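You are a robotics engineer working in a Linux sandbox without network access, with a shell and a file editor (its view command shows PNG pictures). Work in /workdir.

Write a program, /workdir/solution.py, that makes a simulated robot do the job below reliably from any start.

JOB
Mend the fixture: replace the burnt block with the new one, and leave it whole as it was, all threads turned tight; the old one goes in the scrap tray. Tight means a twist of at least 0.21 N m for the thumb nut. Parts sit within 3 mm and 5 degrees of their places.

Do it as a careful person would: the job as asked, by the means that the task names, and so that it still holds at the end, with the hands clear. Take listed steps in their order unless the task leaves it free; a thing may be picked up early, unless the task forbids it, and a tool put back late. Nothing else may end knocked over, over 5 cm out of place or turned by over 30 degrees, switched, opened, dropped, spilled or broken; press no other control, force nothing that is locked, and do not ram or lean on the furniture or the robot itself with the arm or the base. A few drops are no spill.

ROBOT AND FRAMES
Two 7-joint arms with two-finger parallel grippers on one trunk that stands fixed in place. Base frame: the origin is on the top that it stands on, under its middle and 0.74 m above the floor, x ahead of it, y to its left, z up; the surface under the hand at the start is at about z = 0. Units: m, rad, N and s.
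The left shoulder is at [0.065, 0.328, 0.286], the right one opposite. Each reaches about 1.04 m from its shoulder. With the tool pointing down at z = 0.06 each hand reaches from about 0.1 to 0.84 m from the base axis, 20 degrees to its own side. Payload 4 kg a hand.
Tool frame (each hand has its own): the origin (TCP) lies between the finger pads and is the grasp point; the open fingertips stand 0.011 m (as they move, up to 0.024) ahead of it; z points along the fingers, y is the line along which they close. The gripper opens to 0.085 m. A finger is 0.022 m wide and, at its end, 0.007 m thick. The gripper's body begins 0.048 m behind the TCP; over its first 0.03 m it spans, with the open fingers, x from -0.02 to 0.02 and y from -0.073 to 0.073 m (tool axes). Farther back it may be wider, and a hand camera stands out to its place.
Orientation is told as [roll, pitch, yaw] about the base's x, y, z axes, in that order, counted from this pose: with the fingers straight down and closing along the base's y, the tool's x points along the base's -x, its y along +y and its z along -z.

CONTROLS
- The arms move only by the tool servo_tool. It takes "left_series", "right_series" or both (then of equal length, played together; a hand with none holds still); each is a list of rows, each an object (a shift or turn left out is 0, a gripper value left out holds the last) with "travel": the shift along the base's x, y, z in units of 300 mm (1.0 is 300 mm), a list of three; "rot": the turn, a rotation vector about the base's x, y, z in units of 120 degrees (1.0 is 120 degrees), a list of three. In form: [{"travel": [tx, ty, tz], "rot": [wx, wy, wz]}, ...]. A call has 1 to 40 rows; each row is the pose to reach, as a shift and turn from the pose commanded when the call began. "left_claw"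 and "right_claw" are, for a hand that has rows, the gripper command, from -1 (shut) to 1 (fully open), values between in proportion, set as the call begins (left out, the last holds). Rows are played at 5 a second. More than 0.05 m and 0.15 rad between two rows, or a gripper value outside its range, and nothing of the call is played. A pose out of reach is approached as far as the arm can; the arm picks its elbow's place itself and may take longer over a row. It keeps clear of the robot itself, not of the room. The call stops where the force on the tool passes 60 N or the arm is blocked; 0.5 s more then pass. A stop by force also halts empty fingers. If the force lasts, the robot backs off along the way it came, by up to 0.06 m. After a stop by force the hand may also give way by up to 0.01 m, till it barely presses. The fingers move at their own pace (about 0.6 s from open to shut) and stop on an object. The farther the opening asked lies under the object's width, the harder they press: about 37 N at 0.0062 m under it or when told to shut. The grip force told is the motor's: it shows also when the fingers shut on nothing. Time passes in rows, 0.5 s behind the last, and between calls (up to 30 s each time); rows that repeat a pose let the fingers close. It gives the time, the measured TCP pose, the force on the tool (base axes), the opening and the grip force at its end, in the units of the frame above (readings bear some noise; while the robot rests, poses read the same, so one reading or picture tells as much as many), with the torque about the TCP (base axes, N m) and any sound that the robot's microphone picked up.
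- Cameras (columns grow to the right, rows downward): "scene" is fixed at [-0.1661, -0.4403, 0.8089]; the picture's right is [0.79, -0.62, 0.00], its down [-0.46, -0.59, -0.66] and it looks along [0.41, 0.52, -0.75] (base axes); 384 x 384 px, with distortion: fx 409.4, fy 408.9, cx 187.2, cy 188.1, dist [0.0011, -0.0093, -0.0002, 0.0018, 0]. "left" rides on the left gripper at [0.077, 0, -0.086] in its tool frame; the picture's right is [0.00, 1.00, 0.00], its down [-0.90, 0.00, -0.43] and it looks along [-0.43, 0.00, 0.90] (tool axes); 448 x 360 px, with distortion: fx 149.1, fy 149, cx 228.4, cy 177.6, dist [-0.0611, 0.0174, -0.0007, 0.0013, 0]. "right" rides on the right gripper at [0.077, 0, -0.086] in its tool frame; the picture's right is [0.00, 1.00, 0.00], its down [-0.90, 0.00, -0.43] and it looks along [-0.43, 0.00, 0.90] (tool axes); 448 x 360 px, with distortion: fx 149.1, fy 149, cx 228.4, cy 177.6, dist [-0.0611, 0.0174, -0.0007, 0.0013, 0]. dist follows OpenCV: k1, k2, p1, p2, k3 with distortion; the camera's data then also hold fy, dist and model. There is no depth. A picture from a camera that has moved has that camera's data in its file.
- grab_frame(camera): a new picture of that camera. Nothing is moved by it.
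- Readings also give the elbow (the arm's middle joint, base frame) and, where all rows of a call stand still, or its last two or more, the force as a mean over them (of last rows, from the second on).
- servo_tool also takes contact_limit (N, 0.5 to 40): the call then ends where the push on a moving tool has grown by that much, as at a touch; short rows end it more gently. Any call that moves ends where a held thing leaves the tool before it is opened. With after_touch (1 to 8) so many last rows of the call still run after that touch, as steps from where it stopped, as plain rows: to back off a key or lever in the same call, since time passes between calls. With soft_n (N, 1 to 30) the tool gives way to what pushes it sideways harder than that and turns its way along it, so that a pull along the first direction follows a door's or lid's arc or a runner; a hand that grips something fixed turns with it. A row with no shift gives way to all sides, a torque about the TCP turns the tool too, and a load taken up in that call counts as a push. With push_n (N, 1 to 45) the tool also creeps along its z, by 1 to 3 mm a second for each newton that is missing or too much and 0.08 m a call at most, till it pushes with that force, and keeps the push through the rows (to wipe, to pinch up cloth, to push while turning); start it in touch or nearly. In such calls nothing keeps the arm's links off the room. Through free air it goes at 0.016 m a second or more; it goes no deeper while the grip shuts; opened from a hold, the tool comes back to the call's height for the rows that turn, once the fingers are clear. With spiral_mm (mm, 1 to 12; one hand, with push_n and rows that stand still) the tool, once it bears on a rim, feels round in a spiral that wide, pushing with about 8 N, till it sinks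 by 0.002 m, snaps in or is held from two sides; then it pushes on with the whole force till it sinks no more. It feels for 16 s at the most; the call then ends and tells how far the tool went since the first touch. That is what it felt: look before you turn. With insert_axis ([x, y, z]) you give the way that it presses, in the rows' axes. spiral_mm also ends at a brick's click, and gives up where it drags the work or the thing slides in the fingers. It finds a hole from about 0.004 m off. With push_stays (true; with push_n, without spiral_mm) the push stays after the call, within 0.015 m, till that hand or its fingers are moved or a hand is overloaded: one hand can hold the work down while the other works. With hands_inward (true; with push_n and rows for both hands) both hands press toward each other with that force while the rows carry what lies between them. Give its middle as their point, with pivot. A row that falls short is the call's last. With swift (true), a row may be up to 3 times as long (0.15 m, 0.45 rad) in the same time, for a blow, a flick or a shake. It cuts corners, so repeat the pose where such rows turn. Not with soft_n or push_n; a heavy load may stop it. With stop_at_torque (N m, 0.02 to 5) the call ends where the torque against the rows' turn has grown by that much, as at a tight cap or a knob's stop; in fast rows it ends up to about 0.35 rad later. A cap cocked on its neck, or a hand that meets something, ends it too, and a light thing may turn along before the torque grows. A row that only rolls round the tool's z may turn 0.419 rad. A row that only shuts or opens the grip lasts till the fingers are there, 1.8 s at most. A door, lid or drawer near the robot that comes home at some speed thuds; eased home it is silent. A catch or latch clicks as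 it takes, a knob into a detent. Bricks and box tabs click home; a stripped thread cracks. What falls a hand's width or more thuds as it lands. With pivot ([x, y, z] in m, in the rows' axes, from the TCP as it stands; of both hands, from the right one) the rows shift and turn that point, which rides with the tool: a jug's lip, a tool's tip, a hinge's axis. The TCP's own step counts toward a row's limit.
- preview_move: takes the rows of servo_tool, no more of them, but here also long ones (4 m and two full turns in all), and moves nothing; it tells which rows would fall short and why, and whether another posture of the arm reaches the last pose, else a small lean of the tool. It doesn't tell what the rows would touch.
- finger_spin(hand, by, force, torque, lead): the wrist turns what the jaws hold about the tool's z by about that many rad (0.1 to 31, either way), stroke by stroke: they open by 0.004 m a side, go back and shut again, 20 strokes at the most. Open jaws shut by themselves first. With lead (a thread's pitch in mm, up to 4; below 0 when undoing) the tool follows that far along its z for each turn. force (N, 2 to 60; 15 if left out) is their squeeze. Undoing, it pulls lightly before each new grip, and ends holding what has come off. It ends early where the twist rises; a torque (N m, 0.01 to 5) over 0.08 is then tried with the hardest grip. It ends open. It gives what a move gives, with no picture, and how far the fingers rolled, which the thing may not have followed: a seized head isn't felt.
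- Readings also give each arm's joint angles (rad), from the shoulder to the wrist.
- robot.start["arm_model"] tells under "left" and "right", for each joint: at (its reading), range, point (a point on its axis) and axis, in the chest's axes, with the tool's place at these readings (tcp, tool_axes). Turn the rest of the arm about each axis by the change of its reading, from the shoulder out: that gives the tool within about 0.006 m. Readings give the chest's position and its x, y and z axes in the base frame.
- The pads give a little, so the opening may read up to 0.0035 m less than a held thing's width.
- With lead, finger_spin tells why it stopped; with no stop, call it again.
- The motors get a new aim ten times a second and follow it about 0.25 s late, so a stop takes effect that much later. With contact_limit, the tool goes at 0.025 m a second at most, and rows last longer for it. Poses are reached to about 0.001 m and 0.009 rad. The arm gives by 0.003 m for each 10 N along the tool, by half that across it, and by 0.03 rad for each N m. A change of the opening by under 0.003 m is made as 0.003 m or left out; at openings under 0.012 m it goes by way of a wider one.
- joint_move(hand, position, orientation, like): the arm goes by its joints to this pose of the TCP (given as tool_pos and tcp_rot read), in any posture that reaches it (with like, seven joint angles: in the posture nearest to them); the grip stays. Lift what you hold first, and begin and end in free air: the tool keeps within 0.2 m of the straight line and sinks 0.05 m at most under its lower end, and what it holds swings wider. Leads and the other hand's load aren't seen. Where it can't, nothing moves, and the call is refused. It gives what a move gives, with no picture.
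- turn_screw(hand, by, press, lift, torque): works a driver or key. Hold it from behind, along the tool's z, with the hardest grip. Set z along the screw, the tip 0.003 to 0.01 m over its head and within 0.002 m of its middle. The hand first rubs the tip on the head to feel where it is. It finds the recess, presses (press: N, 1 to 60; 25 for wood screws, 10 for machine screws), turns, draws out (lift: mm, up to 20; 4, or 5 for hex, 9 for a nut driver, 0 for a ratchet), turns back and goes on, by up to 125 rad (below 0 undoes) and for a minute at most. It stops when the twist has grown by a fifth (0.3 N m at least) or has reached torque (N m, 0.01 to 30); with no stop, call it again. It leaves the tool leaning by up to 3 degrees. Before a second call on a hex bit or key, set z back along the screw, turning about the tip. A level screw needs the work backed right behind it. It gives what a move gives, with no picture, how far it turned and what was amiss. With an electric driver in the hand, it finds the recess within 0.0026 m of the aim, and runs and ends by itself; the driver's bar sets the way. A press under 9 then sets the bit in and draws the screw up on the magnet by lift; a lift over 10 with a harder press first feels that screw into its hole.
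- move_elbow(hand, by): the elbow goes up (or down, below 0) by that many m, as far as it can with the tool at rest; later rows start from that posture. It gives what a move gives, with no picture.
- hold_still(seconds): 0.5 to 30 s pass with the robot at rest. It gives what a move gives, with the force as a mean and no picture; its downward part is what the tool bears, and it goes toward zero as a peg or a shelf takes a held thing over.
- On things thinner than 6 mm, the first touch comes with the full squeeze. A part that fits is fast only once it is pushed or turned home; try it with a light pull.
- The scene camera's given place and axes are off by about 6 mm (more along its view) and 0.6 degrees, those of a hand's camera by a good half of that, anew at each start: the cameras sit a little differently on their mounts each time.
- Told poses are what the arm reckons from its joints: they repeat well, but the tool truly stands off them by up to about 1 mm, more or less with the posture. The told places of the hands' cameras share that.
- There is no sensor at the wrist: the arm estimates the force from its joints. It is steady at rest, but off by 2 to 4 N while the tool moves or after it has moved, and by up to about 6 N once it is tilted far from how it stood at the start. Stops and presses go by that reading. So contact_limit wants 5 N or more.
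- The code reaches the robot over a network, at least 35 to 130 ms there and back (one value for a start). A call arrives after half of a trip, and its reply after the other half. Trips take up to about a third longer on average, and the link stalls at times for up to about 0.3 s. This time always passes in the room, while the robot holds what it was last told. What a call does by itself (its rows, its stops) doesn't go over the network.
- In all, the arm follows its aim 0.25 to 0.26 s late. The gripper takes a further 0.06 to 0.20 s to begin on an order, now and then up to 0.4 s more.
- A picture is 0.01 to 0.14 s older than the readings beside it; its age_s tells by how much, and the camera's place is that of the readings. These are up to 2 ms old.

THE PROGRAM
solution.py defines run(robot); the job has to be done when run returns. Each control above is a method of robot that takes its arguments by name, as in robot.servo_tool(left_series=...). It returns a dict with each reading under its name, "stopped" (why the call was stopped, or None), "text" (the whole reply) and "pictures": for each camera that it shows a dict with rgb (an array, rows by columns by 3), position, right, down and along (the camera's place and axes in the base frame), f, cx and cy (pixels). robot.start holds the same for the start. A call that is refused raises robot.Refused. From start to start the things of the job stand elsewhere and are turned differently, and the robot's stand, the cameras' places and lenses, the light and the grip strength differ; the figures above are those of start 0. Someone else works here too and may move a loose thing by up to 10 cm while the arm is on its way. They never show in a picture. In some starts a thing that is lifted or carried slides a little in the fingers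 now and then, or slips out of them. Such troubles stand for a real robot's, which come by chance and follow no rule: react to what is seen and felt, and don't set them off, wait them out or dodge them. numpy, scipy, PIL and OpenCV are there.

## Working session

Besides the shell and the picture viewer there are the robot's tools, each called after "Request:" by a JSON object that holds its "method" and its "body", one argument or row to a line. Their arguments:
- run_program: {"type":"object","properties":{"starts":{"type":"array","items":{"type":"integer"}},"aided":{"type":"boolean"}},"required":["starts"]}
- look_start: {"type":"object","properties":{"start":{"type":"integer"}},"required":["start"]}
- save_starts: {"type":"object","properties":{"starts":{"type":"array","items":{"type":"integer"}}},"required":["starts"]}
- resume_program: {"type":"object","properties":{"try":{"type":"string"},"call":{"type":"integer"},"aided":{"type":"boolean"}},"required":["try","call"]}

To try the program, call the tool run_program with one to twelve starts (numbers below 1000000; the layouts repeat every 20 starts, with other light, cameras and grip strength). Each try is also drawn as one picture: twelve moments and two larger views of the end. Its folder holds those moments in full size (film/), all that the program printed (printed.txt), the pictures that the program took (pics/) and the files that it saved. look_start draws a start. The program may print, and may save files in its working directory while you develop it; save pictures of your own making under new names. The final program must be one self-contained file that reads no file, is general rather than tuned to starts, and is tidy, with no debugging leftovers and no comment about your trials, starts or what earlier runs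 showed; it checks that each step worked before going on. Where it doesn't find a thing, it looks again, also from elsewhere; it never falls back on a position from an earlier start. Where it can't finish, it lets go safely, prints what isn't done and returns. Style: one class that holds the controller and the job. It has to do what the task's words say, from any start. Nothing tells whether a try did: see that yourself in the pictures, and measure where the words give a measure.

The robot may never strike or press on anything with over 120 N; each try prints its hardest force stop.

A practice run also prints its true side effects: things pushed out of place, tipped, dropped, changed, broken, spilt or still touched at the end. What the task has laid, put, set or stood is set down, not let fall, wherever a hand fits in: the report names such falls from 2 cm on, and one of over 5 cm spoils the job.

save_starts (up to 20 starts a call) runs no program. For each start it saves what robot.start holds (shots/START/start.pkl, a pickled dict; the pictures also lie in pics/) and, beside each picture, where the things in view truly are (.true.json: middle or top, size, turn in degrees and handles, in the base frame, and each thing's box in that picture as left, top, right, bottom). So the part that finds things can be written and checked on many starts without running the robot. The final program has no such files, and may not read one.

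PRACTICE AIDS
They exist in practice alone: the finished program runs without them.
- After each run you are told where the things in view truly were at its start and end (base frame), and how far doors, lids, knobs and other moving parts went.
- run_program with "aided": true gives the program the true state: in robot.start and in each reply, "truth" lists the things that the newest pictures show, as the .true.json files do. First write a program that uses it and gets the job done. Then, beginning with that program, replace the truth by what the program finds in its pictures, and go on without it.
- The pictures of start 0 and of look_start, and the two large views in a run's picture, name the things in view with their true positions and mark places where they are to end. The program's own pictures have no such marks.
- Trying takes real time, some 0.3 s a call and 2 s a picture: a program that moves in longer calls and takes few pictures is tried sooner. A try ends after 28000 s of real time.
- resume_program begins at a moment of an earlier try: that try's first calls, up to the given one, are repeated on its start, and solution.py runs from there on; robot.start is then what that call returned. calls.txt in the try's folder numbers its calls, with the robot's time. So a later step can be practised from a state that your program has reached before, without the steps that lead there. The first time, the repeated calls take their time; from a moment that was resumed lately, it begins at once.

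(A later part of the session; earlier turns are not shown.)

```bash
cd /workdir; sed -n 420,840p src/mend.py
```

```text
        self.stack = [self.burnt, self.plate, *self.sleeves, self.bar, *self.nuts]

    # ------------------------------------------------------------ the job

    def run(self):
        steps = [('find the fixture', self.find_fixture), ('find the new block and the tray', self.survey_table)]
        steps += [(f'take off a {p.name}', self.take_off, p) for p in self.stack[:0:-1]]
        steps += [('put the burnt block in the tray', self.scrap)]
        steps += [(f'fit a {p.name}', self.put_on, p) for p in [self.new, *self.stack[1:]]]
        steps += [('check the finished job', self.inspect)]
        for number, (_, action, *parts) in enumerate(steps):
            try:
                action(*parts)
            except (RuntimeError, self.robot.Refused) as trouble:
                print(f'Stopped: {trouble}. Not done:', '; '.join(step[0] for step in steps[number:]))
                break
        self.withdraw()

    def take_off(self, part):
        self.bring(part, self.lay_aside, self.is_aside)

    def scrap(self):
        self.bring(self.burnt, self.lay_in_tray, self.is_in_tray)

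    def put_on(self, part):
        for _ in range(3):
            self.bring(part, self.mount, self.is_mounted)
            if part.kind is not NUT or self.screw_on(part):
                return
            part.bedded = False
        raise RuntimeError('a thumb nut will not go tight')

    def bring(self, part, deliver, has_arrived):
        """Picks the part up and delivers it, from wherever it is, till it is seen to have arrived."""
        for _ in range(10):
            self.find(part)
            if has_arrived(part):
                return
            if self.pick(part):
                deliver(part)
        raise RuntimeError(f'the {part.name} could not be brought to its place')

    def inspect(self):
        for part in (self.bar, *self.nuts):
            self.find(part)
            if not self.is_seated(part):
                raise RuntimeError(f'the {part.name} is not in its place')
        self.scrap()

    def withdraw(self):
        try:
            if self.held:
                self.lay_aside(self.held)
        except (RuntimeError, self.robot.Refused):
            self.set_down(self.held, at_height(self.aim, self.aim[2] - span(self.held.kind, self.held_pose())[0]))
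        self.move(at_height(self.aim, max(self.aim[2], OVERVIEW_HEIGHT)))

    # ------------------------------------------------------------ where parts belong

    def seat_of(self, part, z=None):
        return self.fixture @ frame(part.seat if z is None else (*part.seat[:2], z))

    def offset(self, part):
        """Where the part is from its seat, in the fixture's axes."""
        return apply(np.linalg.inv(self.seat_of(part)), part.pose[:3, 3])

    def is_lined_up(self, part):
        turn = wrap(heading(part.pose[:, 0]) - heading(self.fixture[:, 0]), np.pi)
        return (np.hypot(*self.offset(part)[:2]) < 0.003 and part.pose[2, 2] > 0.997
                and (part.kind.is_round or abs(turn) < 0.08))

    def is_seated(self, part):
        return self.is_lined_up(part) and abs(self.offset(part)[2]) < 0.003

    def is_mounted(self, part):
        """Tells whether the part was felt to go all the way down, and is seen to have stayed there."""
        return part.bedded and self.is_lined_up(part) and self.offset(part)[2] < (0.01 if part.kind is NUT else 0.003)

    def is_aside(self, part):
        place = apply(np.linalg.inv(self.fixture), middle(part.kind, part.pose))
        return (np.abs(place[:2]) > BASE_SIZE / 2 + 0.005).any() and span(part.kind, part.pose)[0] < 0.008

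    def is_in_tray(self, part):
        place = apply(np.linalg.inv(self.tray.pose), middle(part.kind, part.pose))
        return (np.abs(place[:2]) < [0.052, 0.037]).all() and span(part.kind, part.pose)[0] < 0.009

    # ------------------------------------------------------------ handling parts

    def pick(self, part):
        """Grips the part and lifts it; tells whether it is in the hand."""
        threaded = part.kind is NUT and self.is_lined_up(part) and part.pose[2, 3] < THREAD_START + 0.002
        if not (self.unscrew(part) if threaded else self.grasp(part)):
            return False
        start = self.aim
        if self.move(at_height(start, max(start[2] + 0.01, TRAVEL_HEIGHT)), step=0.01, guard=20):
            return self.still_holding()
        if self.still_holding():
            self.set_down(part, start)
        return False

    def grasp(self, part):
        pose, width = self.choose(self.grasps(part), f'grip the {part.name}', part)
        if not self.travel(pose, width + 0.014):
            return False
        if not self.is_lined_up(part):
            low, high = span(part.kind, part.pose)
            self.move(at_height(pose, pose[2] + max(0.03, high - low + 0.01)))
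            planned = part.pose
            if not self.confirm(part, self.look()):
                return False
            pose[:2] += (middle(part.kind, part.pose) - middle(part.kind, planned))[:2]
            if np.linalg.norm(pose[:2] - self.aim[:2]) > 0.012:
                return False
            self.move(at_height(pose, self.aim[2]))
        if not self.lower(pose[2], step=0.006):
            return False
        if not self.close_on(width):
            self.open_to(width + 0.014)
            return False
        self.take_hold(part, width)
        return True

    def grasps(self, part):
        """Ways to grip the part. One that lies over is best taken with a lean, so that it can be stood up."""
        kind, centre = part.kind, middle(part.kind, part.pose)
        upright = is_upright(kind, part.pose)
        if upright and kind.is_round:
            closings = [(self.yaw_at(centre) + k * np.pi / 8, 1) for k in range(8)]
        else:
            closings = [(heading(part.pose[:, axis]) + np.pi / 2, axis) for axis in range(3)
                        if abs(part.pose[2, axis]) < 0.6 and kind.size[axis] < 0.06]
        floor = span(kind, part.pose)[0] + (kind.clear if upright else 0.003)
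        if self.is_seated(part):
            centre, floor = middle(kind, self.seat_of(part)), part.seat[2] + kind.clear
            closings = closings if kind.is_round else [(heading(self.fixture[:, 0]), 1)]
        for (yaw, axis), half_turn, lean in product(closings, (0, np.pi), (0, -0.25, 0.25, -0.55, 0.55, 1.02)):
            if upright:
                cost = (axis != 1) + (lean != 0) + abs(lean)
            else:
                cost = 0.5 * abs(lean) + 2 * (axis == 2 or lean not in (-0.55, 1.02))
            yaw, width = yaw + half_turn, kind.size[axis]
            pose = np.r_[0, 0, 0, yaw, lean * direction(yaw + np.pi / 2)]
            pads = np.r_[centre[:2], floor + 0.008 * np.cos(lean) + 0.011 * abs(np.sin(lean))]
            pose[:3] = pads - tool_frame(pose)[:3, 2] * (fingertip(width) - 0.008)
            yield cost, pose, width

    def take_hold(self, part, width):
        """Notes how the part lies in the fingers, which have just centred it."""
        grip = np.linalg.inv(tool_frame(np.r_[self.measured()[:3], self.aim[3:]])) @ part.pose
        if not (part.kind.is_round and is_upright(part.kind, part.pose)):
            across = grip[:3, np.abs(grip[1, :3]).argmax()]
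            grip = frame(turn=np.cross(across * np.sign(across[1]), (0, 1, 0))) @ grip
        grip[1, 3] -= middle(part.kind, grip)[1]
        part.grip, part.width, part.bedded, self.held = grip, width, False, part

    def held_pose(self):
        return tool_frame(self.aim) @ self.held.grip

    def still_holding(self):
        """Tells whether the part is still in the fingers; if not, notes where it left them."""
        part = self.held
        if part and self.gap() < part.width - 0.005:
            floor = self.heights([part])[cells(middle(part.kind, self.held_pose()))]
            part.pose = settled(part.kind, self.held_pose(), floor)
            self.held = None
        return self.held is not None

    def sits_true(self, part):
        """Looks at the part in the fingers and measures it; tells whether it is still as it was gripped."""
        view = self.look()
        guess = view.tool @ part.grip
        spread = (0.003, 0.0007, 0.0005, 0.005, 0.01, 0.01)
        pose, score = self.fit_part(part, [view], guess, spread, 2, view.tool)
        moved = (middle(part.kind, pose) - middle(part.kind, guess)) @ view.tool[:3, :3]
        if score < 0.45 or np.linalg.norm(moved) > 0.002:
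            return False
        part.grip = frame((0.7 * moved[0], 0, 0)) @ part.grip
        return True

    def carrying_pose(self, part, place, floor, yaw, lean=(0, 0)):
        """The tool pose that rests the held part on the floor, as nearly upright as the hand can turn it."""
        turned = tool_frame(np.r_[0, 0, 0, yaw, 0, 0]) @ part.grip
        ups = [sign * turned[:3, axis] for axis, sign in product((2, 1, 0), (1, -1))]
        if not part.kind.is_round:
            ups.append(ups.pop(1))
        up = next(axis for axis in ups if axis[2] > 0.45)
        pose = np.r_[0, 0, 0, yaw, lean - tilt_of(up)]
        turned = tool_frame(pose) @ part.grip
        pose[:3] = (laid(part.kind, turned, place, floor) - turned)[:3, 3]
        return pose

    def yaw_for(self, part, along):
        """The tool's yaw at which the held part's length points this way."""
        return along - heading((tool_frame(np.zeros(6)) @ part.grip)[:, 0])

    def lay_aside(self, part):
        """Sets the held part down on a free spot of the mat."""
        for attempt in range(5):
            options = ((cost, self.carrying_pose(part, spot, 0, yaw), part.width)
                       for cost, spot, yaws in self.free_spots(part) for yaw in yaws)
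            pose, _ = self.choose(options, f'lay the {part.name} aside')
            if not self.travel(pose):
                if not self.still_holding():
                    return
            elif attempt == 4 or self.spot_is_free(part, tool_frame(pose) @ part.grip):
                return self.set_down(part, pose)
        raise RuntimeError(f'the {part.name} could not be carried aside')

    def lay_in_tray(self, part):
        """Sets the held part down in the tray, leaning the hand where the tray is too near the shoulder."""
        if np.linalg.norm(self.aim[:2] - self.tray.pose[:2, 3]) > 0.06:
            self.find(self.tray)
        if not self.still_holding():
            return
        options = []
        for x, turn, lean in product((0, -0.02, 0.02), np.arange(12) * np.pi / 6, (0, 0.2, 0.35, 0.5, 0.65)):
            place = apply(self.tray.pose, (x, 0, 0))
            outward = heading(place - self.shoulder())
            pose = self.carrying_pose(part, place, 0.004, outward + turn, lean * direction(outward + np.pi / 2))
            options.append((2 * lean + 10 * abs(x), pose, part.width))
        pose, _ = self.choose(options, 'reach into the tray')
        if self.travel(pose):
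            self.set_down(part, pose)
        elif self.still_holding():
            self.lay_aside(part)

    def set_down(self, part, pose):
        """Lowers the held part till it bears, lets go and rises."""
        self.move(at_height(pose, min(self.aim[2], pose[2] + 0.05)))
        self.lower(min(self.aim[2], pose[2] + 0.01), step=0.006)
        for depth in (PRESS, 2 * PRESS, 4 * PRESS):
            if not self.still_holding() or self.lag() > PRESS / 2 or not self.lower(pose[2] - depth):
                break
        self.release(part, pose)

    def release(self, part, pose):
        """Lets go of the part, which rests where this tool pose was to bring it."""
        if self.still_holding():
            planned = tool_frame(pose) @ part.grip
            self.held, part.pose = None, settled(part.kind, planned, span(part.kind, planned)[0])
            self.play([at_height(self.aim, self.measured()[2] - 0.0005)], part.width + 0.014)
        self.rise()

    def mount(self, part):
        """Puts the held part on its studs or into its seat; one that sits askew is laid aside to be gripped anew."""
        kind, seat = part.kind, self.seat_of(part)[:3, 3]
        floor = THREAD_START if kind is NUT else seat[2]
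        turned = tool_frame(np.zeros(6)) @ part.grip
        if not is_upright(kind, turned) or abs(turned[2, 2]) < 0.995 or part.width != kind.size[1]:
            return self.lay_aside(part)
        yaws = ([self.yaw_at(seat) + k * np.pi / 6 for k in range(12)] if kind.is_round else
                [self.yaw_for(part, heading(self.fixture[:, 0])) + k * np.pi for k in range(2)])
        pose, _ = self.choose(((0, self.carrying_pose(part, seat, floor, yaw), part.width) for yaw in yaws),
                              f'fit the {part.name}')
        stages = [pose[2] - floor + catch for catch in kind.catches]
        if self.travel(pose) and self.move(at_height(pose, stages[0] + 0.022)) and self.sits_true(part):
            pose = self.carrying_pose(part, seat, floor, pose[3])
            self.settle(at_height(pose, stages[0] + 0.008))
            if all(self.sink(part, z) for z in stages) and self.bed(pose[2]):
                part.bedded = True
                return self.release(part, pose)
        if self.still_holding():
            self.rise()
        if self.still_holding():
            self.lay_aside(part)

    def sink(self, part, z):
        """Gets the held part past a height at which it can snag, feeling round for the way if it does."""
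        for radii in ((0.0003, 0.0013), (0.0013, 0.0024), (0.0024, 0.0035), None):
            if not self.still_holding():
                return False
            if self.lower(z - PRESS):
                return True
            if radii is None or self.measured()[2] > z + 0.004:
                return False
            centre = at_height(self.aim, self.measured()[2] - 0.0024)
            share = np.linspace(0, 1, 25)
            spiral = np.tile(centre, (len(share), 1))
            spiral[:, :2] += (np.interp(share, (0, 1), radii) * direction(4 * np.pi * share)).T
            if not part.kind.is_round:
                spiral[:, 3] += 0.012 * np.sin(10 * np.pi * share)
            self.play([*spiral, centre])
            if self.lag() < 0.0012:
                self.move(np.r_[self.measured()[:2], self.aim[2:]])

    def bed(self, z):
        """Lowers the held part the rest of the way; tells whether it came to bear at the right height."""
        self.lower(z - 0.002, step=0.005)
        return self.still_holding() and self.measured()[2] < z + 0.0025

    # ------------------------------------------------------------ threads

    def reach_for_nut(self, nut, z, sense):
        """Sets the open fingers round a nut whose underside is at this height on its stud.

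        Returns the stroke that the hand has room for in this sense of turning, or 0 if it cannot get there.
        """
        place = self.seat_of(nut, z + NUT.clear + fingertip(NUT.size[1]))[:3, 3]
        yaws = self.neutral_yaw(place) + sense * np.linspace(-WRIST_SWING, WRIST_SWING, 33)
        heights = self.heights([nut])
        runs = groupby(yaws, lambda yaw: self.is_clear(np.r_[place, yaw, 0, 0], NUT.size[1], heights))
        widest = max((list(run) for is_clear, run in runs if is_clear), key=len, default=None)
        if widest and self.travel(np.r_[place, widest[0], 0, 0], 0.042) and self.lower(place[2], step=0.006):
            return widest[-1] - widest[0]
        return 0

    def comes_loose(self):
        """Pulls lightly on the gripped nut; tells whether it follows."""
        start, z = self.aim, self.measured()[2]
        self.move(at_height(start, start[2] + 0.004))
        follows = self.measured()[2] > z + 0.0028
        if not follows:
            self.move(start)
        return follows

    def unscrew(self, nut):
        """Turns the nut back stroke by stroke; tells whether it ends holding it."""
        to_go = max(THREAD_START - nut.pose[2, 3], 0)
        stroke = self.reach_for_nut(nut, THREAD_START - to_go, 1)
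        start, turns = self.aim, 0
        while stroke and turns < 2 * THREAD_TURNS and self.close_on(NUT.size[1]):
            turns += stroke / (2 * np.pi)
            rise = min(turns * PITCH, to_go + 0.001)
            self.move(start + [0, 0, rise, stroke, 0, 0])
            if rise > to_go + 0.0005:
                nut.pose = self.seat_of(nut, THREAD_START)
                self.take_hold(nut, NUT.size[1])
                if self.comes_loose():
                    return True
                self.held = None
            self.open_to(0.042)
            self.move(start + [0, 0, rise, 0, 0, 0])
        self.open_to(0.042)
        return False

    def screw_on(self, nut):
        """Runs the nut down its stud with a light grip, then tightens it; tells whether it is tight and home."""
        stroke = self.reach_for_nut(nut, THREAD_START, -1)
        if not stroke:
            return False
        start, free_turns = self.aim, THREAD_TURNS - 0.75
        count = int(np.ceil(free_turns * 2 * np.pi / -stroke - 0.01))
        for drop in np.linspace(0, free_turns * PITCH, count + 1)[1:]:
            gripped = self.close_on(NUT.size[1], 0.005)
            if gripped:
                self.move(start - [0, 0, drop + 0.001, free_turns * 2 * np.pi / count, 0, 0])
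            self.open_to(0.042)
            if not gripped:
                return False
            self.move(start - [0, 0, drop, 0, 0, 0])
        proofs = 0
        for _ in range(5):
            self.move(at_height(start, max(self.aim[2], start[2] - THREAD_TURNS * PITCH)))
            self.reading = self.robot.finger_spin(hand=self.hand, by=12, lead=PITCH * 1000, force=40 if proofs else 15,
                                                  torque=TIGHTENING_TORQUE)
            self.aim = self.measured()
            proofs = proofs + 1 if 'torque' in (self.reading['stopped'] or '') else 0
            if proofs == 2:
                break
        nut.pose = self.seat_of(nut)
        self.open_to(0.044)
        self.find(nut)
        return proofs == 2 and self.is_seated(nut)

    # ------------------------------------------------------------ finding things

    def look(self):
        """A view from the hand's camera, placed by the same readings as the hand's moves are."""
        picture, bracket = self.robot.grab_frame(camera=self.hand)['pictures'][self.hand], self.brackets[self.hand]
        tool = camera_frame(picture) @ np.linalg.inv(bracket)
        tool[:3, 3] = self.measured()[:3]
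        view = make_view(picture, tool @ bracket, tool, self.gap())
        place_camera(view, view.told @ self.camera_error)
        if self.fixture is not None:
            self.note_mat(view)
        return view

    def note_mat(self, view):
        mat = cv2.erode(view.colours['mat'] * view.open, brush(3))
        self.mat_seen |= from_above(view, mat, 0) > 0.8

    def find_fixture(self):
        """Looks over the table with all cameras, then measures the likeliest place from near by."""
        for hand in SIDES:
            self.hand = hand
            self.move(at_height(self.aim, CLEAR_HEIGHT))
        views = []
        for x, y, twist in ((0.25, 0.24, 0), (0.34, 0.18, 1.2), (0.3, 0.3, -1.2)):
            for hand in sorted(SIDES, key=lambda hand: self.aims[hand][1] * SIDES[hand]):
                self.hand = hand
                self.move(np.array([x, y * SIDES[hand], CLEAR_HEIGHT, twist * SIDES[hand] - np.pi, 0, 0]))
                views.append(self.look())
            picture = self.robot.grab_frame(camera='scene')['pictures']['scene']
            views.append(make_view(picture, camera_frame(picture)))
            guess = self.guess_fixture(views)
            working, idle = ('right', 'left') if guess[1, 3] > 0 else ('left', 'right')
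            self.hand = idle
            place = (0.25, 0.62 * SIDES[idle], CLEAR_HEIGHT + 0.03)
            self.move(np.r_[place, self.neutral_yaw(place), 0, 0])
            self.hand = working
            if self.measure_fixture(guess):
                return
            self.move(at_height(self.aim, CLEAR_HEIGHT))
        raise RuntimeError('the fixture is not to be seen')

    @staticmethod
    def guess_fixture(views):
        """The place where something of the base's size stands on the mat, with brass over both studs."""
        def seen(colour, z):
            return np.max([from_above(view, view.colours[colour] * view.open, z) for view in views], 0)

        mat, red, brass = seen('mat', 0.005), seen('red', 0.02), cv2.dilate(seen('brass', 0.09), brush(5))
        offsets = np.stack(np.meshgrid(np.arange(-56, 57), np.arange(-56, 57)), -1) * CELL
        best = (-np.inf, None)
        for yaw in np.arange(36) * np.pi / 36:
            local = np.abs(offsets @ frame(turn=(0, 0, yaw))[:2, :2])
            outside = (local - BASE_SIZE / 2).max(-1)
            inner, rim = outside < 0, (outside > 0) & (outside < 0.02)
            nuts = np.linalg.norm(local - (STUDS[1], 0), axis=-1) < 0.014
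            score = sum(cv2.filter2D(layer, -1, (mask / mask.sum()).astype(np.float32))
                        for layer, mask in ((mat, rim), (-mat - red, inner), (brass * 0.5, nuts)))
```

```bash
cd /workdir; sed -n 840,1220p src/mend.py
```

```text
                        for layer, mask in ((mat, rim), (-mat - red, inner), (brass * 0.5, nuts)))
            if score.max() > best[0]:
                best = (score.max(), frame((*MAP.reshape(-1, 2)[score.argmax()], 0), (0, 0, yaw)))
        return best[1]

    def measure_fixture(self, guess):
        """Fits the fixture's place and the camera's seat on the hand together, to views from all round."""
        whole = BASE + [solid for part in self.stack[1:] for solid in shifted(part.kind.solids, part.seat)]
        views = []
        rounds = ([(0, OVERVIEW_HEIGHT, 0)], [(0, 0.2, twist) for twist in (0, 2.2, -2.2)],
                  [(STUDS[0], TRAVEL_HEIGHT, twist) for twist in (-2.1, 0, 2.1)]
                  + [(STUDS[1], TRAVEL_HEIGHT, twist) for twist in (2.1, 0, -2.1)])
        for search, vantages in zip((9, 7, 0), rounds):
            for along, z, twist in vantages:
                place = self.off_posts(apply(guess, (along, 0, z)))
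                if self.travel(np.r_[place, self.neutral_yaw(place) + twist, 0, 0]):
                    views.append(self.look())
            x, score = fit_edges(views, whole, lambda v: guess @ frame((v[0], v[1], 0), (0, 0, v[2])),
                                 [0.01, 0.01, 0.1] + [0.004] * 3 + [0.008] * 3, search,
                                 camera_of=lambda v, view: view.told @ self.camera_error @ frame(v[3:6], v[6:]))
            if score < GOOD_FIT:
                self.camera_error = np.eye(4)
                return False
            guess = guess @ frame((x[0], x[1], 0), (0, 0, x[2]))
            self.camera_error = self.camera_error @ frame(x[3:6], x[6:])
        self.fixture = guess
        for part in self.stack:
            part.pose = self.seat_of(part)
        for view in views:
            self.note_mat(view)
        return True

    def survey_table(self):
        """Maps the free mat from above, and finds the tray and the new block on it."""
        for number in range(3):
            view = self.overview(number)
            for part in (self.tray, self.new):
                if part.pose is None:
                    self.detect(part, [view])
        for part in (self.tray, self.new):
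            if part.pose is None:
                self.find(part)

    def overview(self, number):
        """Looks down from high up, from another place for each number."""
        x, y, twist = ((0.24, -0.1, 0), (0.3, 0.08, -0.6), (0.4, 0.1, 0.6), (0.3, 0.0, 2.2),
                       (0.24, -0.2, -2.0))[number % 5]
        place = (x, y * SIDES[self.hand], OVERVIEW_HEIGHT)
        self.travel(np.r_[place, self.neutral_yaw(place) + twist * SIDES[self.hand], 0, 0])
        return self.look()

    def find(self, part):
        """Looks at the part's last known place, then at whatever has its colour, till it is seen."""
        places, visited, views = [] if part.pose is None else [middle(part.kind, part.pose)], [], []
        for number in range(5):
            while places and len(visited) < 3 * (number + 1):
                visited.append(places.pop(0))
                if self.go_to_see(visited[-1], turn=2.0 * number):
                    views = views[-1:] + [self.look()]
                    if self.confirm(part, views[-1]) or self.detect(part, views):
                        return
                    places += [place for place, _ in self.patches(part, views[-1])
                               if all(np.linalg.norm((place - other)[:2]) > 0.04 for other in visited + places)]
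            view = self.overview(number)
            places = [place for place, _ in self.patches(part, view)] + visited[:1]
            if visited:
                places.sort(key=lambda place: np.linalg.norm((place - visited[0])[:2]))
        raise RuntimeError(f'the {part.name} is not to be seen')

    def go_to_see(self, place, turn):
        """Brings the camera over the place; with a turn, it looks from another side."""
        self.rise()
        if not turn and np.linalg.norm(self.aim[:2] - place[:2]) < 0.03 and self.aim[2] < 0.2 \
                and np.linalg.norm(self.aim[4:]) < 0.3:
            return True
        shifts = [(0, 0)] + [far * direction(k * np.pi / 4) for far in (0.06, 0.12) for k in range(8)]
        options = []
        for k, shift, z in product(range(-3, 5), shifts, (TRAVEL_HEIGHT, 0.2, 0.26)):
            pose = np.r_[place[:2] + shift, z, self.yaw_at(place) + turn + k * np.pi / 4, 0, 0]
            x, y, depth = apply(np.linalg.inv(tool_frame(pose) @ self.brackets[self.hand]), place)
            if abs(x) < 0.7 * depth and -0.6 * depth < y < 0.08 * depth:
                options.append((0.3 * abs(k) * bool(turn) + 5 * np.hypot(*shift) + 8 * z, pose, 0.04))
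        try:
            return self.travel(self.choose(options, 'look')[0])
        except RuntimeError:
            return False

    def things(self, without=()):
        """Solids and frames of all that is known to be there."""
        parts = [p for p in (*self.stack, self.new, self.tray)
                 if p.pose is not None and not any(p is other for other in without)]
        return [(BASE, self.fixture)] + [(p.kind.solids, self.held_pose() if p is self.held else p.pose)
                                         for p in parts]

    def fit_part(self, part, views, guess, spread, search, axes=np.eye(4)):
        """Fits the part from a guess, within a spread of shifts and turns in these axes; scores edges and colour."""
        kind, others = part.kind, self.things([part])
        pivot = axes.copy()
        pivot[:3, 3] = middle(kind, guess)
        local = np.linalg.inv(pivot) @ guess
        with_sides = kind is SLEEVE or not is_upright(kind, guess)
        x, score = fit_edges(views, kind.solids, lambda v: pivot @ frame(v[:3], v[3:]) @ local, spread, search,
                             others, with_sides)
        pose, view = pivot @ frame(x[:3], x[3:]) @ local, views[-1]
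        above = [hull for hull in hulls_of(others) if hull[:, 2].min() > middle(kind, pose)[2]]
        area = silhouette(view, hulls_of([(kind.solids[:1], pose)])) * view.open * (1 - silhouette(view, above))
        coloured = (view.colours[kind.colour] * area).sum() / (area.sum() + 10)
        return pose, score * float(ramp(coloured, 0.15, 0.45))

    def confirm(self, part, view):
        """Tells whether the view shows the part where it was last known, or else lined up with its seat."""
        if part.pose is None:
            return False
        guesses, leeway = [part.pose], 0.012
        if part is not self.tray and np.hypot(*self.offset(part)[:2]) < 0.012:
            heights = (part.seat[2], *(THREAD_START,) * (part.kind is NUT), *part.kind.catches)
            guesses, leeway = guesses + [self.seat_of(part, z) for z in heights], 0.0025
        for guess in guesses:
            pose, score = self.fit_part(part, [view], guess, AT_REST, 4 if leeway > 0.01 else 1)
            if score > GOOD_FIT and np.linalg.norm((pose - guess)[:3, 3]) < leeway:
                part.pose = pose
                return True
        return False

    def detect(self, part, views):
        """Tries the part, lying every way it can, on each patch of its colour in the last view."""
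        fits = []
        for place, along in self.patches(part, views[-1]):
            for rest, turn in product(part.kind.rests, (0, np.pi / 2, np.pi, -np.pi / 2)):
                turned = frame(turn=(0, 0, along + turn)) @ frame(turn=rest)
                if turn == 0 or rest != UPRIGHT or (turn == np.pi / 2 and part.kind.size[0] < 0.1):
                    guess = laid(part.kind, turned, place, place[2])
                    fits.append(self.fit_part(part, views[-1:], guess, AT_REST * (2, 2, 1, 1, 1, 3), 5))
        pose, score = max(fits, key=lambda fit: fit[1], default=(None, 0))
        if score > GOOD_FIT:
            part.pose = pose
        return score > GOOD_FIT

    def patches(self, part, view):
        """Unexplained patches of the part's colour and size: the point that each rests on, and its direction."""
        kind, eye = part.kind, view.camera[:3, 3]
        known = silhouette(view, hulls_of(self.things([part])))
        in_front = silhouette(view, hulls_of(self.things([part, self.plate, self.tray])[1:]))
        level = 0.02
        coloured = from_above(view, view.colours[kind.colour] * view.open * (1 - in_front), level) > 0.5
        coloured = cv2.morphologyEx(coloured.astype(np.uint8), cv2.MORPH_OPEN, brush(4))
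        plain = from_above(view, np.maximum(view.colours['mat'], known) * view.open, level)
        shown = from_above(view, view.open, level)
        heights = self.heights([part, self.held])
        count, labels, stats, _ = cv2.connectedComponentsWithStats(coloured)
        found = []
        for label in range(1, count):
            if not 0.25 < stats[label, cv2.CC_STAT_AREA] * CELL ** 2 / (kind.size[0] * kind.size[1]) < 4:
                continue
            patch = (labels == label).astype(np.uint8)
            around = cv2.dilate(patch, brush(17)) > cv2.dilate(patch, brush(7))
            if plain[around].sum() < 0.55 * shown[around].sum():
                continue
            centre, sides, angle = cv2.minAreaRect(MAP[patch > 0].astype(np.float32))
            along = np.radians(angle) + (sides[1] > sides[0]) * np.pi / 2
            for floor in (0, 0.004, 0.012, 0.036, 0.076):
                place = eye[:2] + (centre - eye[:2]) * (eye[2] - floor - 0.7 * kind.size[2]) / (eye[2] - level)
                if abs(heights[cells(place)] - floor) < 0.003:
                    found.append((np.r_[place, floor], along))
        return found

    # ------------------------------------------------------------ room to work in

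    def heights(self, without):
        """A map of the heights of all known things, and of the robot's posts."""
        heights = np.zeros(MAP.shape[:2], np.float32)
        posts = (POSTS, np.diag([1, -SIDES[self.hand], 1, 1]))
        for hull in sorted(hulls_of([posts, *self.things(without)]), key=lambda hull: hull[:, 2].max()):
            outline = cv2.convexHull(np.round((hull[:, :2] - MAP_CORNER) / CELL * 16).astype(np.int32))
            cv2.fillConvexPoly(heights, outline, float(hull[:, 2].max()), shift=4)
        return heights

    def obstacles(self):
        """A map of what is neither mat nor known, and too broad to be a lead; it may be tall."""
        known = distance_from(self.heights([self.held]) > 0) < 0.025
        return cv2.morphologyEx((~self.mat_seen & ~known).astype(np.uint8), cv2.MORPH_OPEN, brush(13))

    def free_spots(self, part):
        """Spots of bare mat near the fixture that leave room for the hand: cost, place and the tool's yaws."""
        heights = self.heights([part])
        used = ~self.mat_seen | (heights > 0)
        for hull in self.taken_spots:
            used[cells(hull)] = True
        bare, room = distance_from(used), distance_from(self.obstacles())
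        places = MAP[::4, ::4].reshape(-1, 2)
        reach = np.linalg.norm(places - self.shoulder()[:2], axis=1)
        places = places[(reach > 0.28) & (reach < 0.6) & (places[:, 0] > 0)]
        way = np.min([room[cells(places + share * (self.fixture[:2, 3] - places))] for share in (0, 0.25, 0.5)], 0)
        common = (np.linalg.norm(places - self.fixture[:2, 3], axis=1) + 6 * np.maximum(0, 0.11 - room[cells(places)])
                  + 6 * np.maximum(0, 0.07 - way) + 4 * np.linalg.norm(self.off_posts(places) - places, axis=1)
                  + 6 * np.maximum(0, 0.09 - distance_from(heights > 0.04)[cells(places)]))
        length, width = part.kind.size[:2]
        for along in heading(self.fixture[:, 0]) + np.arange(1 if length < 0.1 else 4) * np.pi / 4:
            ends = [places + k * direction(along) * (length - width) / 2 for k in np.linspace(-1, 1, 5)]
            margin = np.min([bare[cells(end)] for end in ends], 0) - width / 2
            costs = np.where(margin > 0.012, common + 12 * np.maximum(0, 0.035 - margin), np.inf)
            yaws = self.yaw_for(part, along) + np.arange(0, 2 * np.pi, np.pi / 4 if length < 0.1 else np.pi)
            for _ in range(6):
                if np.isfinite(costs.min()):
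                    spot = places[costs.argmin()]
                    yield 4 * costs.min(), spot, yaws
                    costs[np.linalg.norm(places - spot, axis=1) < 0.03] = np.inf

    def spot_is_free(self, part, pose):
        """Looks whether the mat is still bare where the held part is to lie."""
        view = self.look()
        footprint = np.zeros(MAP.shape[:2], np.uint8)
        corners = np.concatenate(hulls_of([(part.kind.solids, pose)]))
        cv2.fillConvexPoly(footprint, cv2.convexHull(np.stack(cells(corners)[::-1], 1).astype(np.int32)), 1)
        shown = view.open * (1 - cv2.dilate(silhouette(view, hulls_of(self.things())), brush(15)))
        covered = (from_above(view, shown * (1 - view.colours['mat']), 0) > 0.7) & (distance_from(footprint) < 0.008)
        if covered.sum() > 6:
            self.taken_spots.append(MAP[covered])
        return covered.sum() <= 6

    def off_posts(self, places):
        """Moves places or poses away from the robot's posts till the hand can turn freely there."""
        places = np.array(places, float)
        for (x, y), radius in ROUND_POSTS:
            away = places[..., :2] - (x, -y * SIDES[self.hand])
            places[..., :2] += away * np.maximum(0, radius / np.linalg.norm(away, axis=-1, keepdims=True) - 1)
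        return places

    @staticmethod
    def is_clear(pose, width, heights):
        """Tells whether the hand, opened for this width, is above all heights at the pose."""
        points = apply(tool_frame(pose), hand_points(width + 0.014))
        return (points[:, 2] > heights[cells(points)]).all()

    def choose(self, options, purpose, target=None):
        """Of (cost, pose, width in the fingers), the best at which the hand is clear and that the arm reaches."""
        heights, obstacles = self.heights([target, self.held]), self.obstacles()
        ranked = []
        for cost, pose, width in options:
            tool = tool_frame(pose)
            twist = wrap(pose[3] - self.neutral_yaw(pose))
            pose[3] = self.neutral_yaw(pose) + twist
            reach = np.linalg.norm(apply(tool, (0, 0, -WRIST_BEHIND_TCP)) - self.shoulder())
            if (abs(twist) < WRIST_SWING + 0.1 - 0.9 * np.hypot(*pose[4:]) and 0.25 < reach < 0.73
                    and self.is_clear(pose, width, heights)):
                points = apply(tool, hand_points(width + 0.014))
                crowding = obstacles[cells(points[points[:, 2] < 0.27])].sum() / len(points)
                effort = 0.1 * abs(twist) + 0.1 * abs(pose[3] - self.aim[3])
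                ranked.append((cost + effort + 20 * crowding, pose, width))
        for _, pose, width in sorted(ranked, key=lambda option: option[0])[:30]:
            if self.can_reach(pose):
                return pose, width
        raise RuntimeError(f'there is no room to {purpose}')

    # ------------------------------------------------------------ the arm

    @property
    def aim(self):
        """The pose that the hand in use was last told to take."""
        return self.aims[self.hand]

    @aim.setter
    def aim(self, pose):
        self.aims[self.hand] = np.array(pose, float)

    def shoulder(self):
        return SHOULDER * (1, SIDES[self.hand], 1)

    def neutral_yaw(self, place):
        """The tool's yaw at this place with the wrist in the middle of its range."""
        return heading(place[:2] - self.shoulder()[:2]) - np.pi

    def yaw_at(self, place):
        """The tool's yaw at this place with the wrist as it is."""
        return self.neutral_yaw(place) + self.aim[3] - self.neutral_yaw(self.aim)

    def gap(self):
        return self.reading[self.hand + '_finger_gap']

    def measured(self):
        place = np.array(self.reading[self.hand + '_tool_pos'])
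        turned = Rotation.from_euler('xyz', self.reading[self.hand + '_tcp_rot']).as_matrix()
        tilt = tilt_of(turned[:, 2])
        yaw = heading(frame(turn=(*tilt, 0))[:3, :3].T @ turned[:, 0])
        wound = self.neutral_yaw(place) - SIDES[self.hand] * self.reading[self.hand + '_joint angles'][6]
        return np.r_[place, wound + wrap(yaw - wound), tilt]

    def lag(self):
        """How far the tool stands above its aim, as it does when it bears on something."""
        return self.measured()[2] - self.aim[2]

    def rows(self, poses):
        start, rows, last = tool_frame(self.aim)[:3, :3], [], np.zeros(3)
        for pose in poses:
            turn = Rotation.from_matrix(tool_frame(pose)[:3, :3] @ start.T).as_rotvec()
            axis = turn if np.linalg.norm(turn) > 1e-6 else last
            full_turn = axis * 2 * np.pi / max(np.linalg.norm(axis), 1e-9)
            last = min((turn + k * full_turn for k in (0, -1, 1)), key=lambda v: np.linalg.norm(v - last))
            rows.append({'travel': ((pose[:3] - self.aim[:3]) / 0.3).tolist(),
                         'rot': (last / np.radians(120)).tolist()})
        return {self.hand + '_series': rows}

    def route(self, pose):
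        """Waypoints from here to over the pose, clear of the fixture and round the robot's posts."""
        over = at_height(pose, max(pose[2], TRAVEL_HEIGHT))
        ends = [at_height(end, max(over[2], self.aim[2])) for end in (self.aim, over)]
        between = self.off_posts(np.linspace(*ends, 5)) if np.abs(ends[1] - ends[0]).max() > 0.02 else []
        return [ends[0], *between, ends[1], over]

    def can_reach(self, pose):
        return 'every row is in reach' in self.robot.preview_move(**self.rows([*self.route(pose), pose]))['text']

    def play(self, poses, gap=None, guard=None):
        """Runs the tool through the poses; tells whether it got to the last."""
        order = self.rows(poses)
        if gap is not None:
            order[self.hand + '_claw'] = float(np.clip(gap / 0.085 * 2 - 1, -1, 1))
        if guard:
            order['contact_limit'] = guard
        self.reading = self.robot.servo_tool(**order)
        arrived = not self.reading['stopped'] and 'out of reach' not in self.reading['text']
        self.aim = poses[-1] if arrived else self.measured()
        return arrived

    def move(self, *goals, gap=None, step=0.045, guard=None):
        """Moves the tool straight from goal to goal; tells whether it got to the last."""
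        path = []
        for start, goal in zip((self.aim, *goals), goals):
            shift, turn = np.linalg.norm((goal - start)[:3]), abs(goal[3] - start[3])
            only_rolls = shift < 0.004 and np.abs(np.r_[goal[4:], start[4:]]).max() < 1e-6
            turn = turn / 0.4 if only_rolls else (turn + np.linalg.norm((goal - start)[4:])) / 0.14
            path += list(np.linspace(start, goal, int(np.ceil(max(shift / step, turn) - 1e-5)) + 1)[1:])
        if not path:
            return gap is None or self.play([self.aim], gap)
        pieces = np.array_split(path, len(path) // 39 + 1)
        return all(self.play([*piece, piece[-1]], gap, guard) for piece in pieces)

    def rise(self):
        if self.aim[2] < TRAVEL_HEIGHT - 0.002:
            self.move(at_height(self.aim, TRAVEL_HEIGHT), step=0.03)

    def travel(self, pose, gap=None):
        """Goes to stand over the pose."""
        self.rise()
        return self.move(*self.route(pose), gap=gap)

    def settle(self, pose):
        """Goes to the pose and takes out what the arm falls short by."""
        self.move(pose, step=0.006, guard=8)
        self.aim = self.measured()
        self.move(pose)

    def lower(self, z, step=0.003):
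        """Lowers the tool gently to this height; tells whether it got there without bearing on anything."""
        for _ in range(4):
            if self.move(at_height(self.aim, z), step=step, guard=8):
                return self.lag() < PRESS / 2
            if self.held and not self.still_holding():
                return False
            self.move(at_height(self.aim, self.aim[2] - 0.0024))
            if self.lag() > 0.0012:
                return False
        return False

    def open_to(self, gap):
        self.play([self.aim], gap)

    def close_on(self, width, squeeze=0.0075):
        """Shuts the fingers; tells whether they stopped on something this wide."""
        self.play([self.aim], width - squeeze)
        return width - min(squeeze - 0.001, 0.005) < self.gap() < width + 0.004


def run(robot):
    Mender(robot).run()
```

```bash
cd /workdir; cat dev/hooks.py dev/off.py dev/ed.py dev/sum.py dev/build.sh dev/ev.sh dev/mv.sh; ls runs; ls runs/023*
```

```text
# ======== development logging (not part of the final program) ========
import pickle, time, copy, traceback
NAMES = {'sleeve': 'white sleeve'}
def f1(a, k=1000, d=1): return '[' + ' '.join(f'{x*k:.{d}f}' for x in np.ravel(a)) + ']'
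class Dev(Mender):
    def __init__(self, robot):
        self.out = open('out.txt', 'w'); self.looks = []; self.truth = []; self.t0 = time.time(); self.depth = 0; self.grabs = 0
        super().__init__(robot)
        grab = robot.grab_frame
        class R:
            def __getattr__(s, k): return getattr(robot, k)
            def grab_frame(s, **kw):
                r = grab(**kw); self.grabs += 1; self.truth = r.get('truth') or []; self.pic = r['pictures'][kw['camera']]; return r
            def preview_move(s, **kw):
                r = robot.preview_move(**kw)
                if 'every row is in reach' not in r['text']: self.say('preview', r['text'][:150].replace('\n', ' '))
                return r
            def finger_spin(s, **kw):
                r = robot.finger_spin(**kw); self.say('SPIN', r['fingers rolled'], r['stopped'], r[self.hand + '_tool_pos'], self.extra(r)); return r
        self.robot = R()
    def say(self, *a): print(f"{self.reading['time']:6.1f}", ' ' * self.depth, *a, file=self.out, flush=True)
    def extra(self, r): return [l for l in r['text'].split('\n') if not l.startswith(('left_', 'right_', 'chest', 'time', 'fingers rolled', 'strokes', 'stopped')) and 'allow a turn' not in l] or ''
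    def play(self, poses, gap=None, guard=None):
        ok = super().play(poses, gap, guard); r, h = self.reading, self.hand
        m = self.measured()
        self.say('.', len(poses), 'to', f1(poses[-1][:3]), f1(poses[-1][3:], 1, 2), 'err', f1(m[:3] - poses[-1][:3]), f1(m[3:] - poses[-1][3:], 1000, 0), 'F', f1(r[h + '_contact_force'], 1, 0), 'gap', f1(self.gap()),
                 'q7', r[h + '_joint angles'][6], 'el', round(r[h + '_elbow'][2], 2), ('STOP ' + str(r['stopped'])) if not ok else '', self.extra(r))
        return ok
    def look(self, camera=None):
        v = super().look()
        parts = [*self.stack, self.new, self.tray]
        self.looks.append(dict(cam=camera or self.hand, pic={k: x for k, x in self.pic.items() if k != 'rgb'}, tool=v.tool, told=v.told, gap=v.gap, n=self.grabs - 1, truth=self.truth, aim=self.aim.copy(), fixture=self.fixture, error=self.camera_error,
                               parts=[(p.pose, p.grip, p.width, p is self.held) for p in parts], time=self.reading['time'], doing=getattr(self, 'doing', None), mat=np.packbits(self.mat_seen)))
        self.say('LOOK', len(self.looks) - 1)
        return v
    def true_error(self, part, pose):
        ts = [t for t in self.truth if t['name'] == NAMES.get(part.name, part.name) and 'centre' in t]
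        if not ts: return 'no truth'
        pts = apply(pose, np.concatenate([s.corners for s in part.kind.solids])); c = (pts.min(0) + pts.max(0)) / 2
        t = min(ts, key=lambda t: np.linalg.norm(c - t['centre']))
        return f"E {f1(c - t['centre'])} yaw {np.degrees(wrap(heading(pose[:, 0]) - np.radians(t['yaw']), np.pi)) * (not part.kind.is_round):.1f} tilt {np.degrees(np.arccos(min(1, abs(pose[2, 2])))):.0f}/{t['tilt']}"
    def fit_part(self, part, views, guess, *a, **k):
        pose, score = super().fit_part(part, views, guess, *a, **k)
        line = ('fit', part.name, f'{score:.2f}', 'at', f1(pose[:3, 3]), 'moved', f1((pose - guess)[:3, 3]), self.true_error(part, pose))
        if self.batch is None: self.say(*line)
        else: self.batch.append((score, line))
        return pose, score
    batch = None
    def detect(self, part, views):
        self.batch = []
        r = super().detect(part, views)
        for _, line in sorted(self.batch, key=lambda b: -b[0])[:2]: self.say(len(self.batch), *line)
        self.batch = None
        return r
    def measure_fixture(self, guess):
        self.say('guess', f1(guess[:2, 3]), round(np.degrees(heading(guess[:, 0])), 1))
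        ok = super().measure_fixture(guess)
        if ok: self.say('FIXTURE', f1(self.fixture[:2, 3]), round(np.degrees(heading(self.fixture[:, 0])), 2), 'cam', f1(self.camera_error[:3, 3]), f1(np.degrees(cv2.Rodrigues(self.camera_error[:3, :3])[0]), 1, 2), self.true_error(self.bar, self.bar.pose))
        return ok
def traced(name):
    inner = getattr(Dev, name)
    def outer(self, *a, **k):
        part = a[0] if a and hasattr(a[0], 'name') else None
        if part is not None: self.doing = (name, [p is part for p in (*self.stack, self.new, self.tray)].index(True))
        self.say('>', name, part.name if part is not None else ''); self.depth += 1
        try: r = inner(self, *a, **k)
        finally: self.depth -= 1
        if isinstance(r, (bool, np.bool_)) and not r: self.say('<', name, 'FALSE')
        return r
    setattr(Dev, name, outer)
for _n in 'take_off scrap put_on inspect withdraw pick lay_aside lay_in_tray set_down mount sink bed sits_true spot_is_free unscrew screw_on comes_loose find detect overview survey_table'.split(): traced(_n)
def run(robot):
    d = Dev(robot)
    try: d.run()
    except Exception:
        d.say('CRASH', traceback.format_exc()); print(traceback.format_exc()[-600:])
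    d.say('END real', round(time.time() - d.t0))
    pickle.dump(d.looks, open('looks.pkl', 'wb'))
import sys,pickle,glob,time,json; sys.path.insert(0,'/workdir/src')
import mend
from mend import *
np.set_printoptions(precision=2,suppress=True,linewidth=200)
class Run:
    def __init__(s,name):
        s.name=name; s.L=pickle.load(open(f'/workdir/runs/{name}/looks.pkl','rb'))
        fs=sorted(glob.glob(f'/workdir/runs/{name}/pics/*.png'))[3:]; s.files=[fs[l['n']] for l in s.L]
        s.start=int(name.split('start')[1])
    def state(s,i):
        l=s.L[i]; m=Mender(Record(start=pickle.load(open(f'/workdir/shots/{s.start%20}/start.pkl','rb'))))
        pic=dict(l['pic'],rgb=cv2.imread(s.files[i])[...,::-1].copy())
        v=make_view(pic,l['told'],l['tool'],l['gap'])
        if l['tool'] is not None:
            m.hand=l['cam']; m.aim=l['aim']; place_camera(v,v.told@l['error']); m.brackets[m.hand]=np.linalg.inv(l['tool'])@v.told
        m.fixture=l['fixture']; m.camera_error=l['error']; m.mat_seen=np.unpackbits(l['mat']).reshape(MAP.shape[:2])>0
        m.parts=[*m.stack,m.new,m.tray]
        for p,(pose,grip,width,held) in zip(m.parts,l['parts']):
            p.pose,p.grip,p.width=pose,grip,width
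            if held: m.held=p
        return m,v,l
def sheet(ims,cols,out='/tmp/m.png'):
    ims=[np.dstack([i]*3) if i.ndim==2 else i for i in ims]; ims=[np.clip(i,0,255).astype(np.uint8) for i in ims]
    ims=ims+[np.zeros_like(ims[0])]*(-len(ims)%cols)
    cv2.imwrite(out,np.vstack([np.hstack(ims[i:i+cols]) for i in range(0,len(ims),cols)])[...,::-1])
def maps(m):
    im=np.zeros(MAP.shape[:2]+(3,)); im[m.mat_seen]=(0,110,60); im[m.obstacles()>0]=(150,150,150); H=m.heights([m.held]); im[H>0]=np.c_[H[H>0]*2000+70,H[H>0]*0+70,H[H>0]*0+200]
    for t in m.taken_spots: im[cells(t)]=(255,0,0)
    im[cells((0,0))]=255
    return np.ascontiguousarray(im.transpose(1,0,2)[::-1,::-1])
def overlay(v,items,centre=None,half=60,sc=3):
    pts=[visible_edges(v,s,T,(),True)[1] for s,T in items]
    if centre is None: centre=np.concatenate(pts).mean(0)
    M=np.array([[sc,0,(half-centre[0])*sc],[0,sc,(half-centre[1])*sc]],float)
    out=cv2.warpAffine(np.clip(v.image,0,255).astype(np.uint8),M,(int(2*half*sc),)*2,flags=cv2.INTER_CUBIC)
    for u in pts:
        for q in u@M[:,:2].T+M[:,2]: out[np.clip(int(round(q[1])),0,out.shape[0]-1),np.clip(int(round(q[0])),0,out.shape[1]-1)]=(255,0,255)
    return out
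import sys
def edit(path, *pairs):
    s=open(path).read()
    for a,b in pairs:
        if isinstance(a,tuple):
            assert s.count(a[0])==1,('start',s.count(a[0]),a[0]); i=s.index(a[0]); j=s.index(a[1],i+1); s=s[:i]+b+s[j:]
        else:
            assert s.count(a)==1,(s.count(a),a); s=s.replace(a,b)
    open(path,'w').write(s)
#!/usr/bin/env python
# one-screen summary of runs: odd events and insertion statistics
import sys,re,glob
for d in sorted(sum([glob.glob(f'/workdir/runs/{a}*') for a in sys.argv[1:]],[])):
    try: L=open(d+'/out.txt').read().split('\n')
    except FileNotFoundError: print(d,'no log'); continue
    print('==',d.split('/')[-1], open(d+'/printed.txt').read().strip()[:110], '|', L[-2].strip())
    ins=[]; cur=None; spins=[]; odd=[]
    for l in L:
        s=' '.join(l.split())
        if 'FIXTURE' in s: print('  ',s[:130])
        if '> mount' in s: cur=[s.split('> mount ')[1].split()[-1],0,'']; ins.append(cur)
        if cur and re.search(r'\. 26 to',s) and 'gap' in s and prev_sink: cur[1]+=1
        if '>' in s.split()[1:2]: prev_sink='> sink' in s
        if 'SPIN' in s: spins.append(s.split()[2]+('T' if 'torque' in s else '?'))
        if 'FALSE' in s and not any(k in s for k in ('comes_loose','detect')): odd.append(s.replace(' FALSE','').replace('< ',''))
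        if 'out of reach' in s: odd.append(s.split()[0]+' REACH')
        if 'leant' in s: odd.append(s.split()[0]+' '+s[s.index('leant')-18:][:60])
        if 'CRASH' in s: odd.append('CRASH')
        m=re.search(r"\[['\"](.*)",s)
        if m and 'out of reach' not in s and 'leant' not in s: odd.append(s.split()[0]+' '+m.group(1)[:70])
    print('   mounts',' '.join(f'{n}:{k}' for n,k,_ in ins),'| spins',' '.join(spins),'| picks',sum('> pick' in l for l in L),'overviews',sum('> overview' in l for l in L))
    if odd: print('   odd:','; '.join(odd)[:900])
#!/bin/bash
cd /workdir; cat src/mend.py dev/hooks.py $@ > solution.py; python -c "import solution" && wc -l src/mend.py
#!/bin/bash
# events without the moves
grep -v "^ *[0-9.]* *\. " /workdir/runs/$1/out.txt | grep -v "LOOK\|> find\|> set_down\|> spot_is" | sed 's/  */ /g' | cut -c1-${2:-130}
#!/bin/bash
# moves between two times
awk -v a=$2 -v b=$3 '$1>=a && $1<=b' /workdir/runs/$1/out.txt | sed 's/  */ /g; s/ el [0-9.]*//; s/stopped in row \([0-9]*\) ([a-z]* hand): /r\1 /; s/ -*0.00 -*0.00\]/]/' | cut -c1-${4:-150}
002_start0
003_start0
004_start0
005_start0
006_start0
007_start0
008_start0
009_start0
010_start0
011_start0
012_start0
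013_start0
013_start20
014_start0
014_start1
014_start12
014_start15
015_start0
016_start0
016_start1
016_start11
016_start12
016_start15
016_start17
016_start19
016_start2
016_start3
016_start5
016_start7
016_start9
017_start0
017_start17
017_start3
018_start0
018_start12
018_start17
018_start3
019_start13
020_start0
020_start12
020_start13
020_start17
020_start19
020_start3
021_start13
021_start17
022_start13
023_start0
023_start1
023_start11
023_start12
023_start15
023_start16
023_start19
023_start2
023_start3
023_start5
023_start7
023_start9
runs/023_start0:
calls.txt
film
film.png
looks.pkl
out.txt
pics
printed.txt
solution.py

runs/023_start1:
calls.txt
film
film.png
looks.pkl
out.txt
pics
printed.txt
solution.py

runs/023_start11:
calls.txt
film
film.png
looks.pkl
out.txt
pics
printed.txt
solution.py

runs/023_start12:
calls.txt
film
film.png
looks.pkl
out.txt
pics
printed.txt
solution.py

runs/023_start15:
calls.txt
film
film.png
looks.pkl
out.txt
pics
printed.txt
solution.py

runs/023_start16:
calls.txt
film
film.png
looks.pkl
out.txt
pics
printed.txt
solution.py

runs/023_start19:
calls.txt
film
film.png
looks.pkl
out.txt
pics
printed.txt
solution.py

runs/023_start2:
calls.txt
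film
film.png
looks.pkl
out.txt
pics
printed.txt
solution.py

runs/023_start3:
calls.txt
film
film.png
looks.pkl
out.txt
pics
printed.txt
solution.py

runs/023_start5:
calls.txt
film
film.png
looks.pkl
out.txt
pics
printed.txt
solution.py

runs/023_start7:
calls.txt
film
film.png
looks.pkl
out.txt
pics
printed.txt
solution.py

runs/023_start9:
calls.txt
film
film.png
looks.pkl
out.txt
pics
printed.txt
solution.py
```

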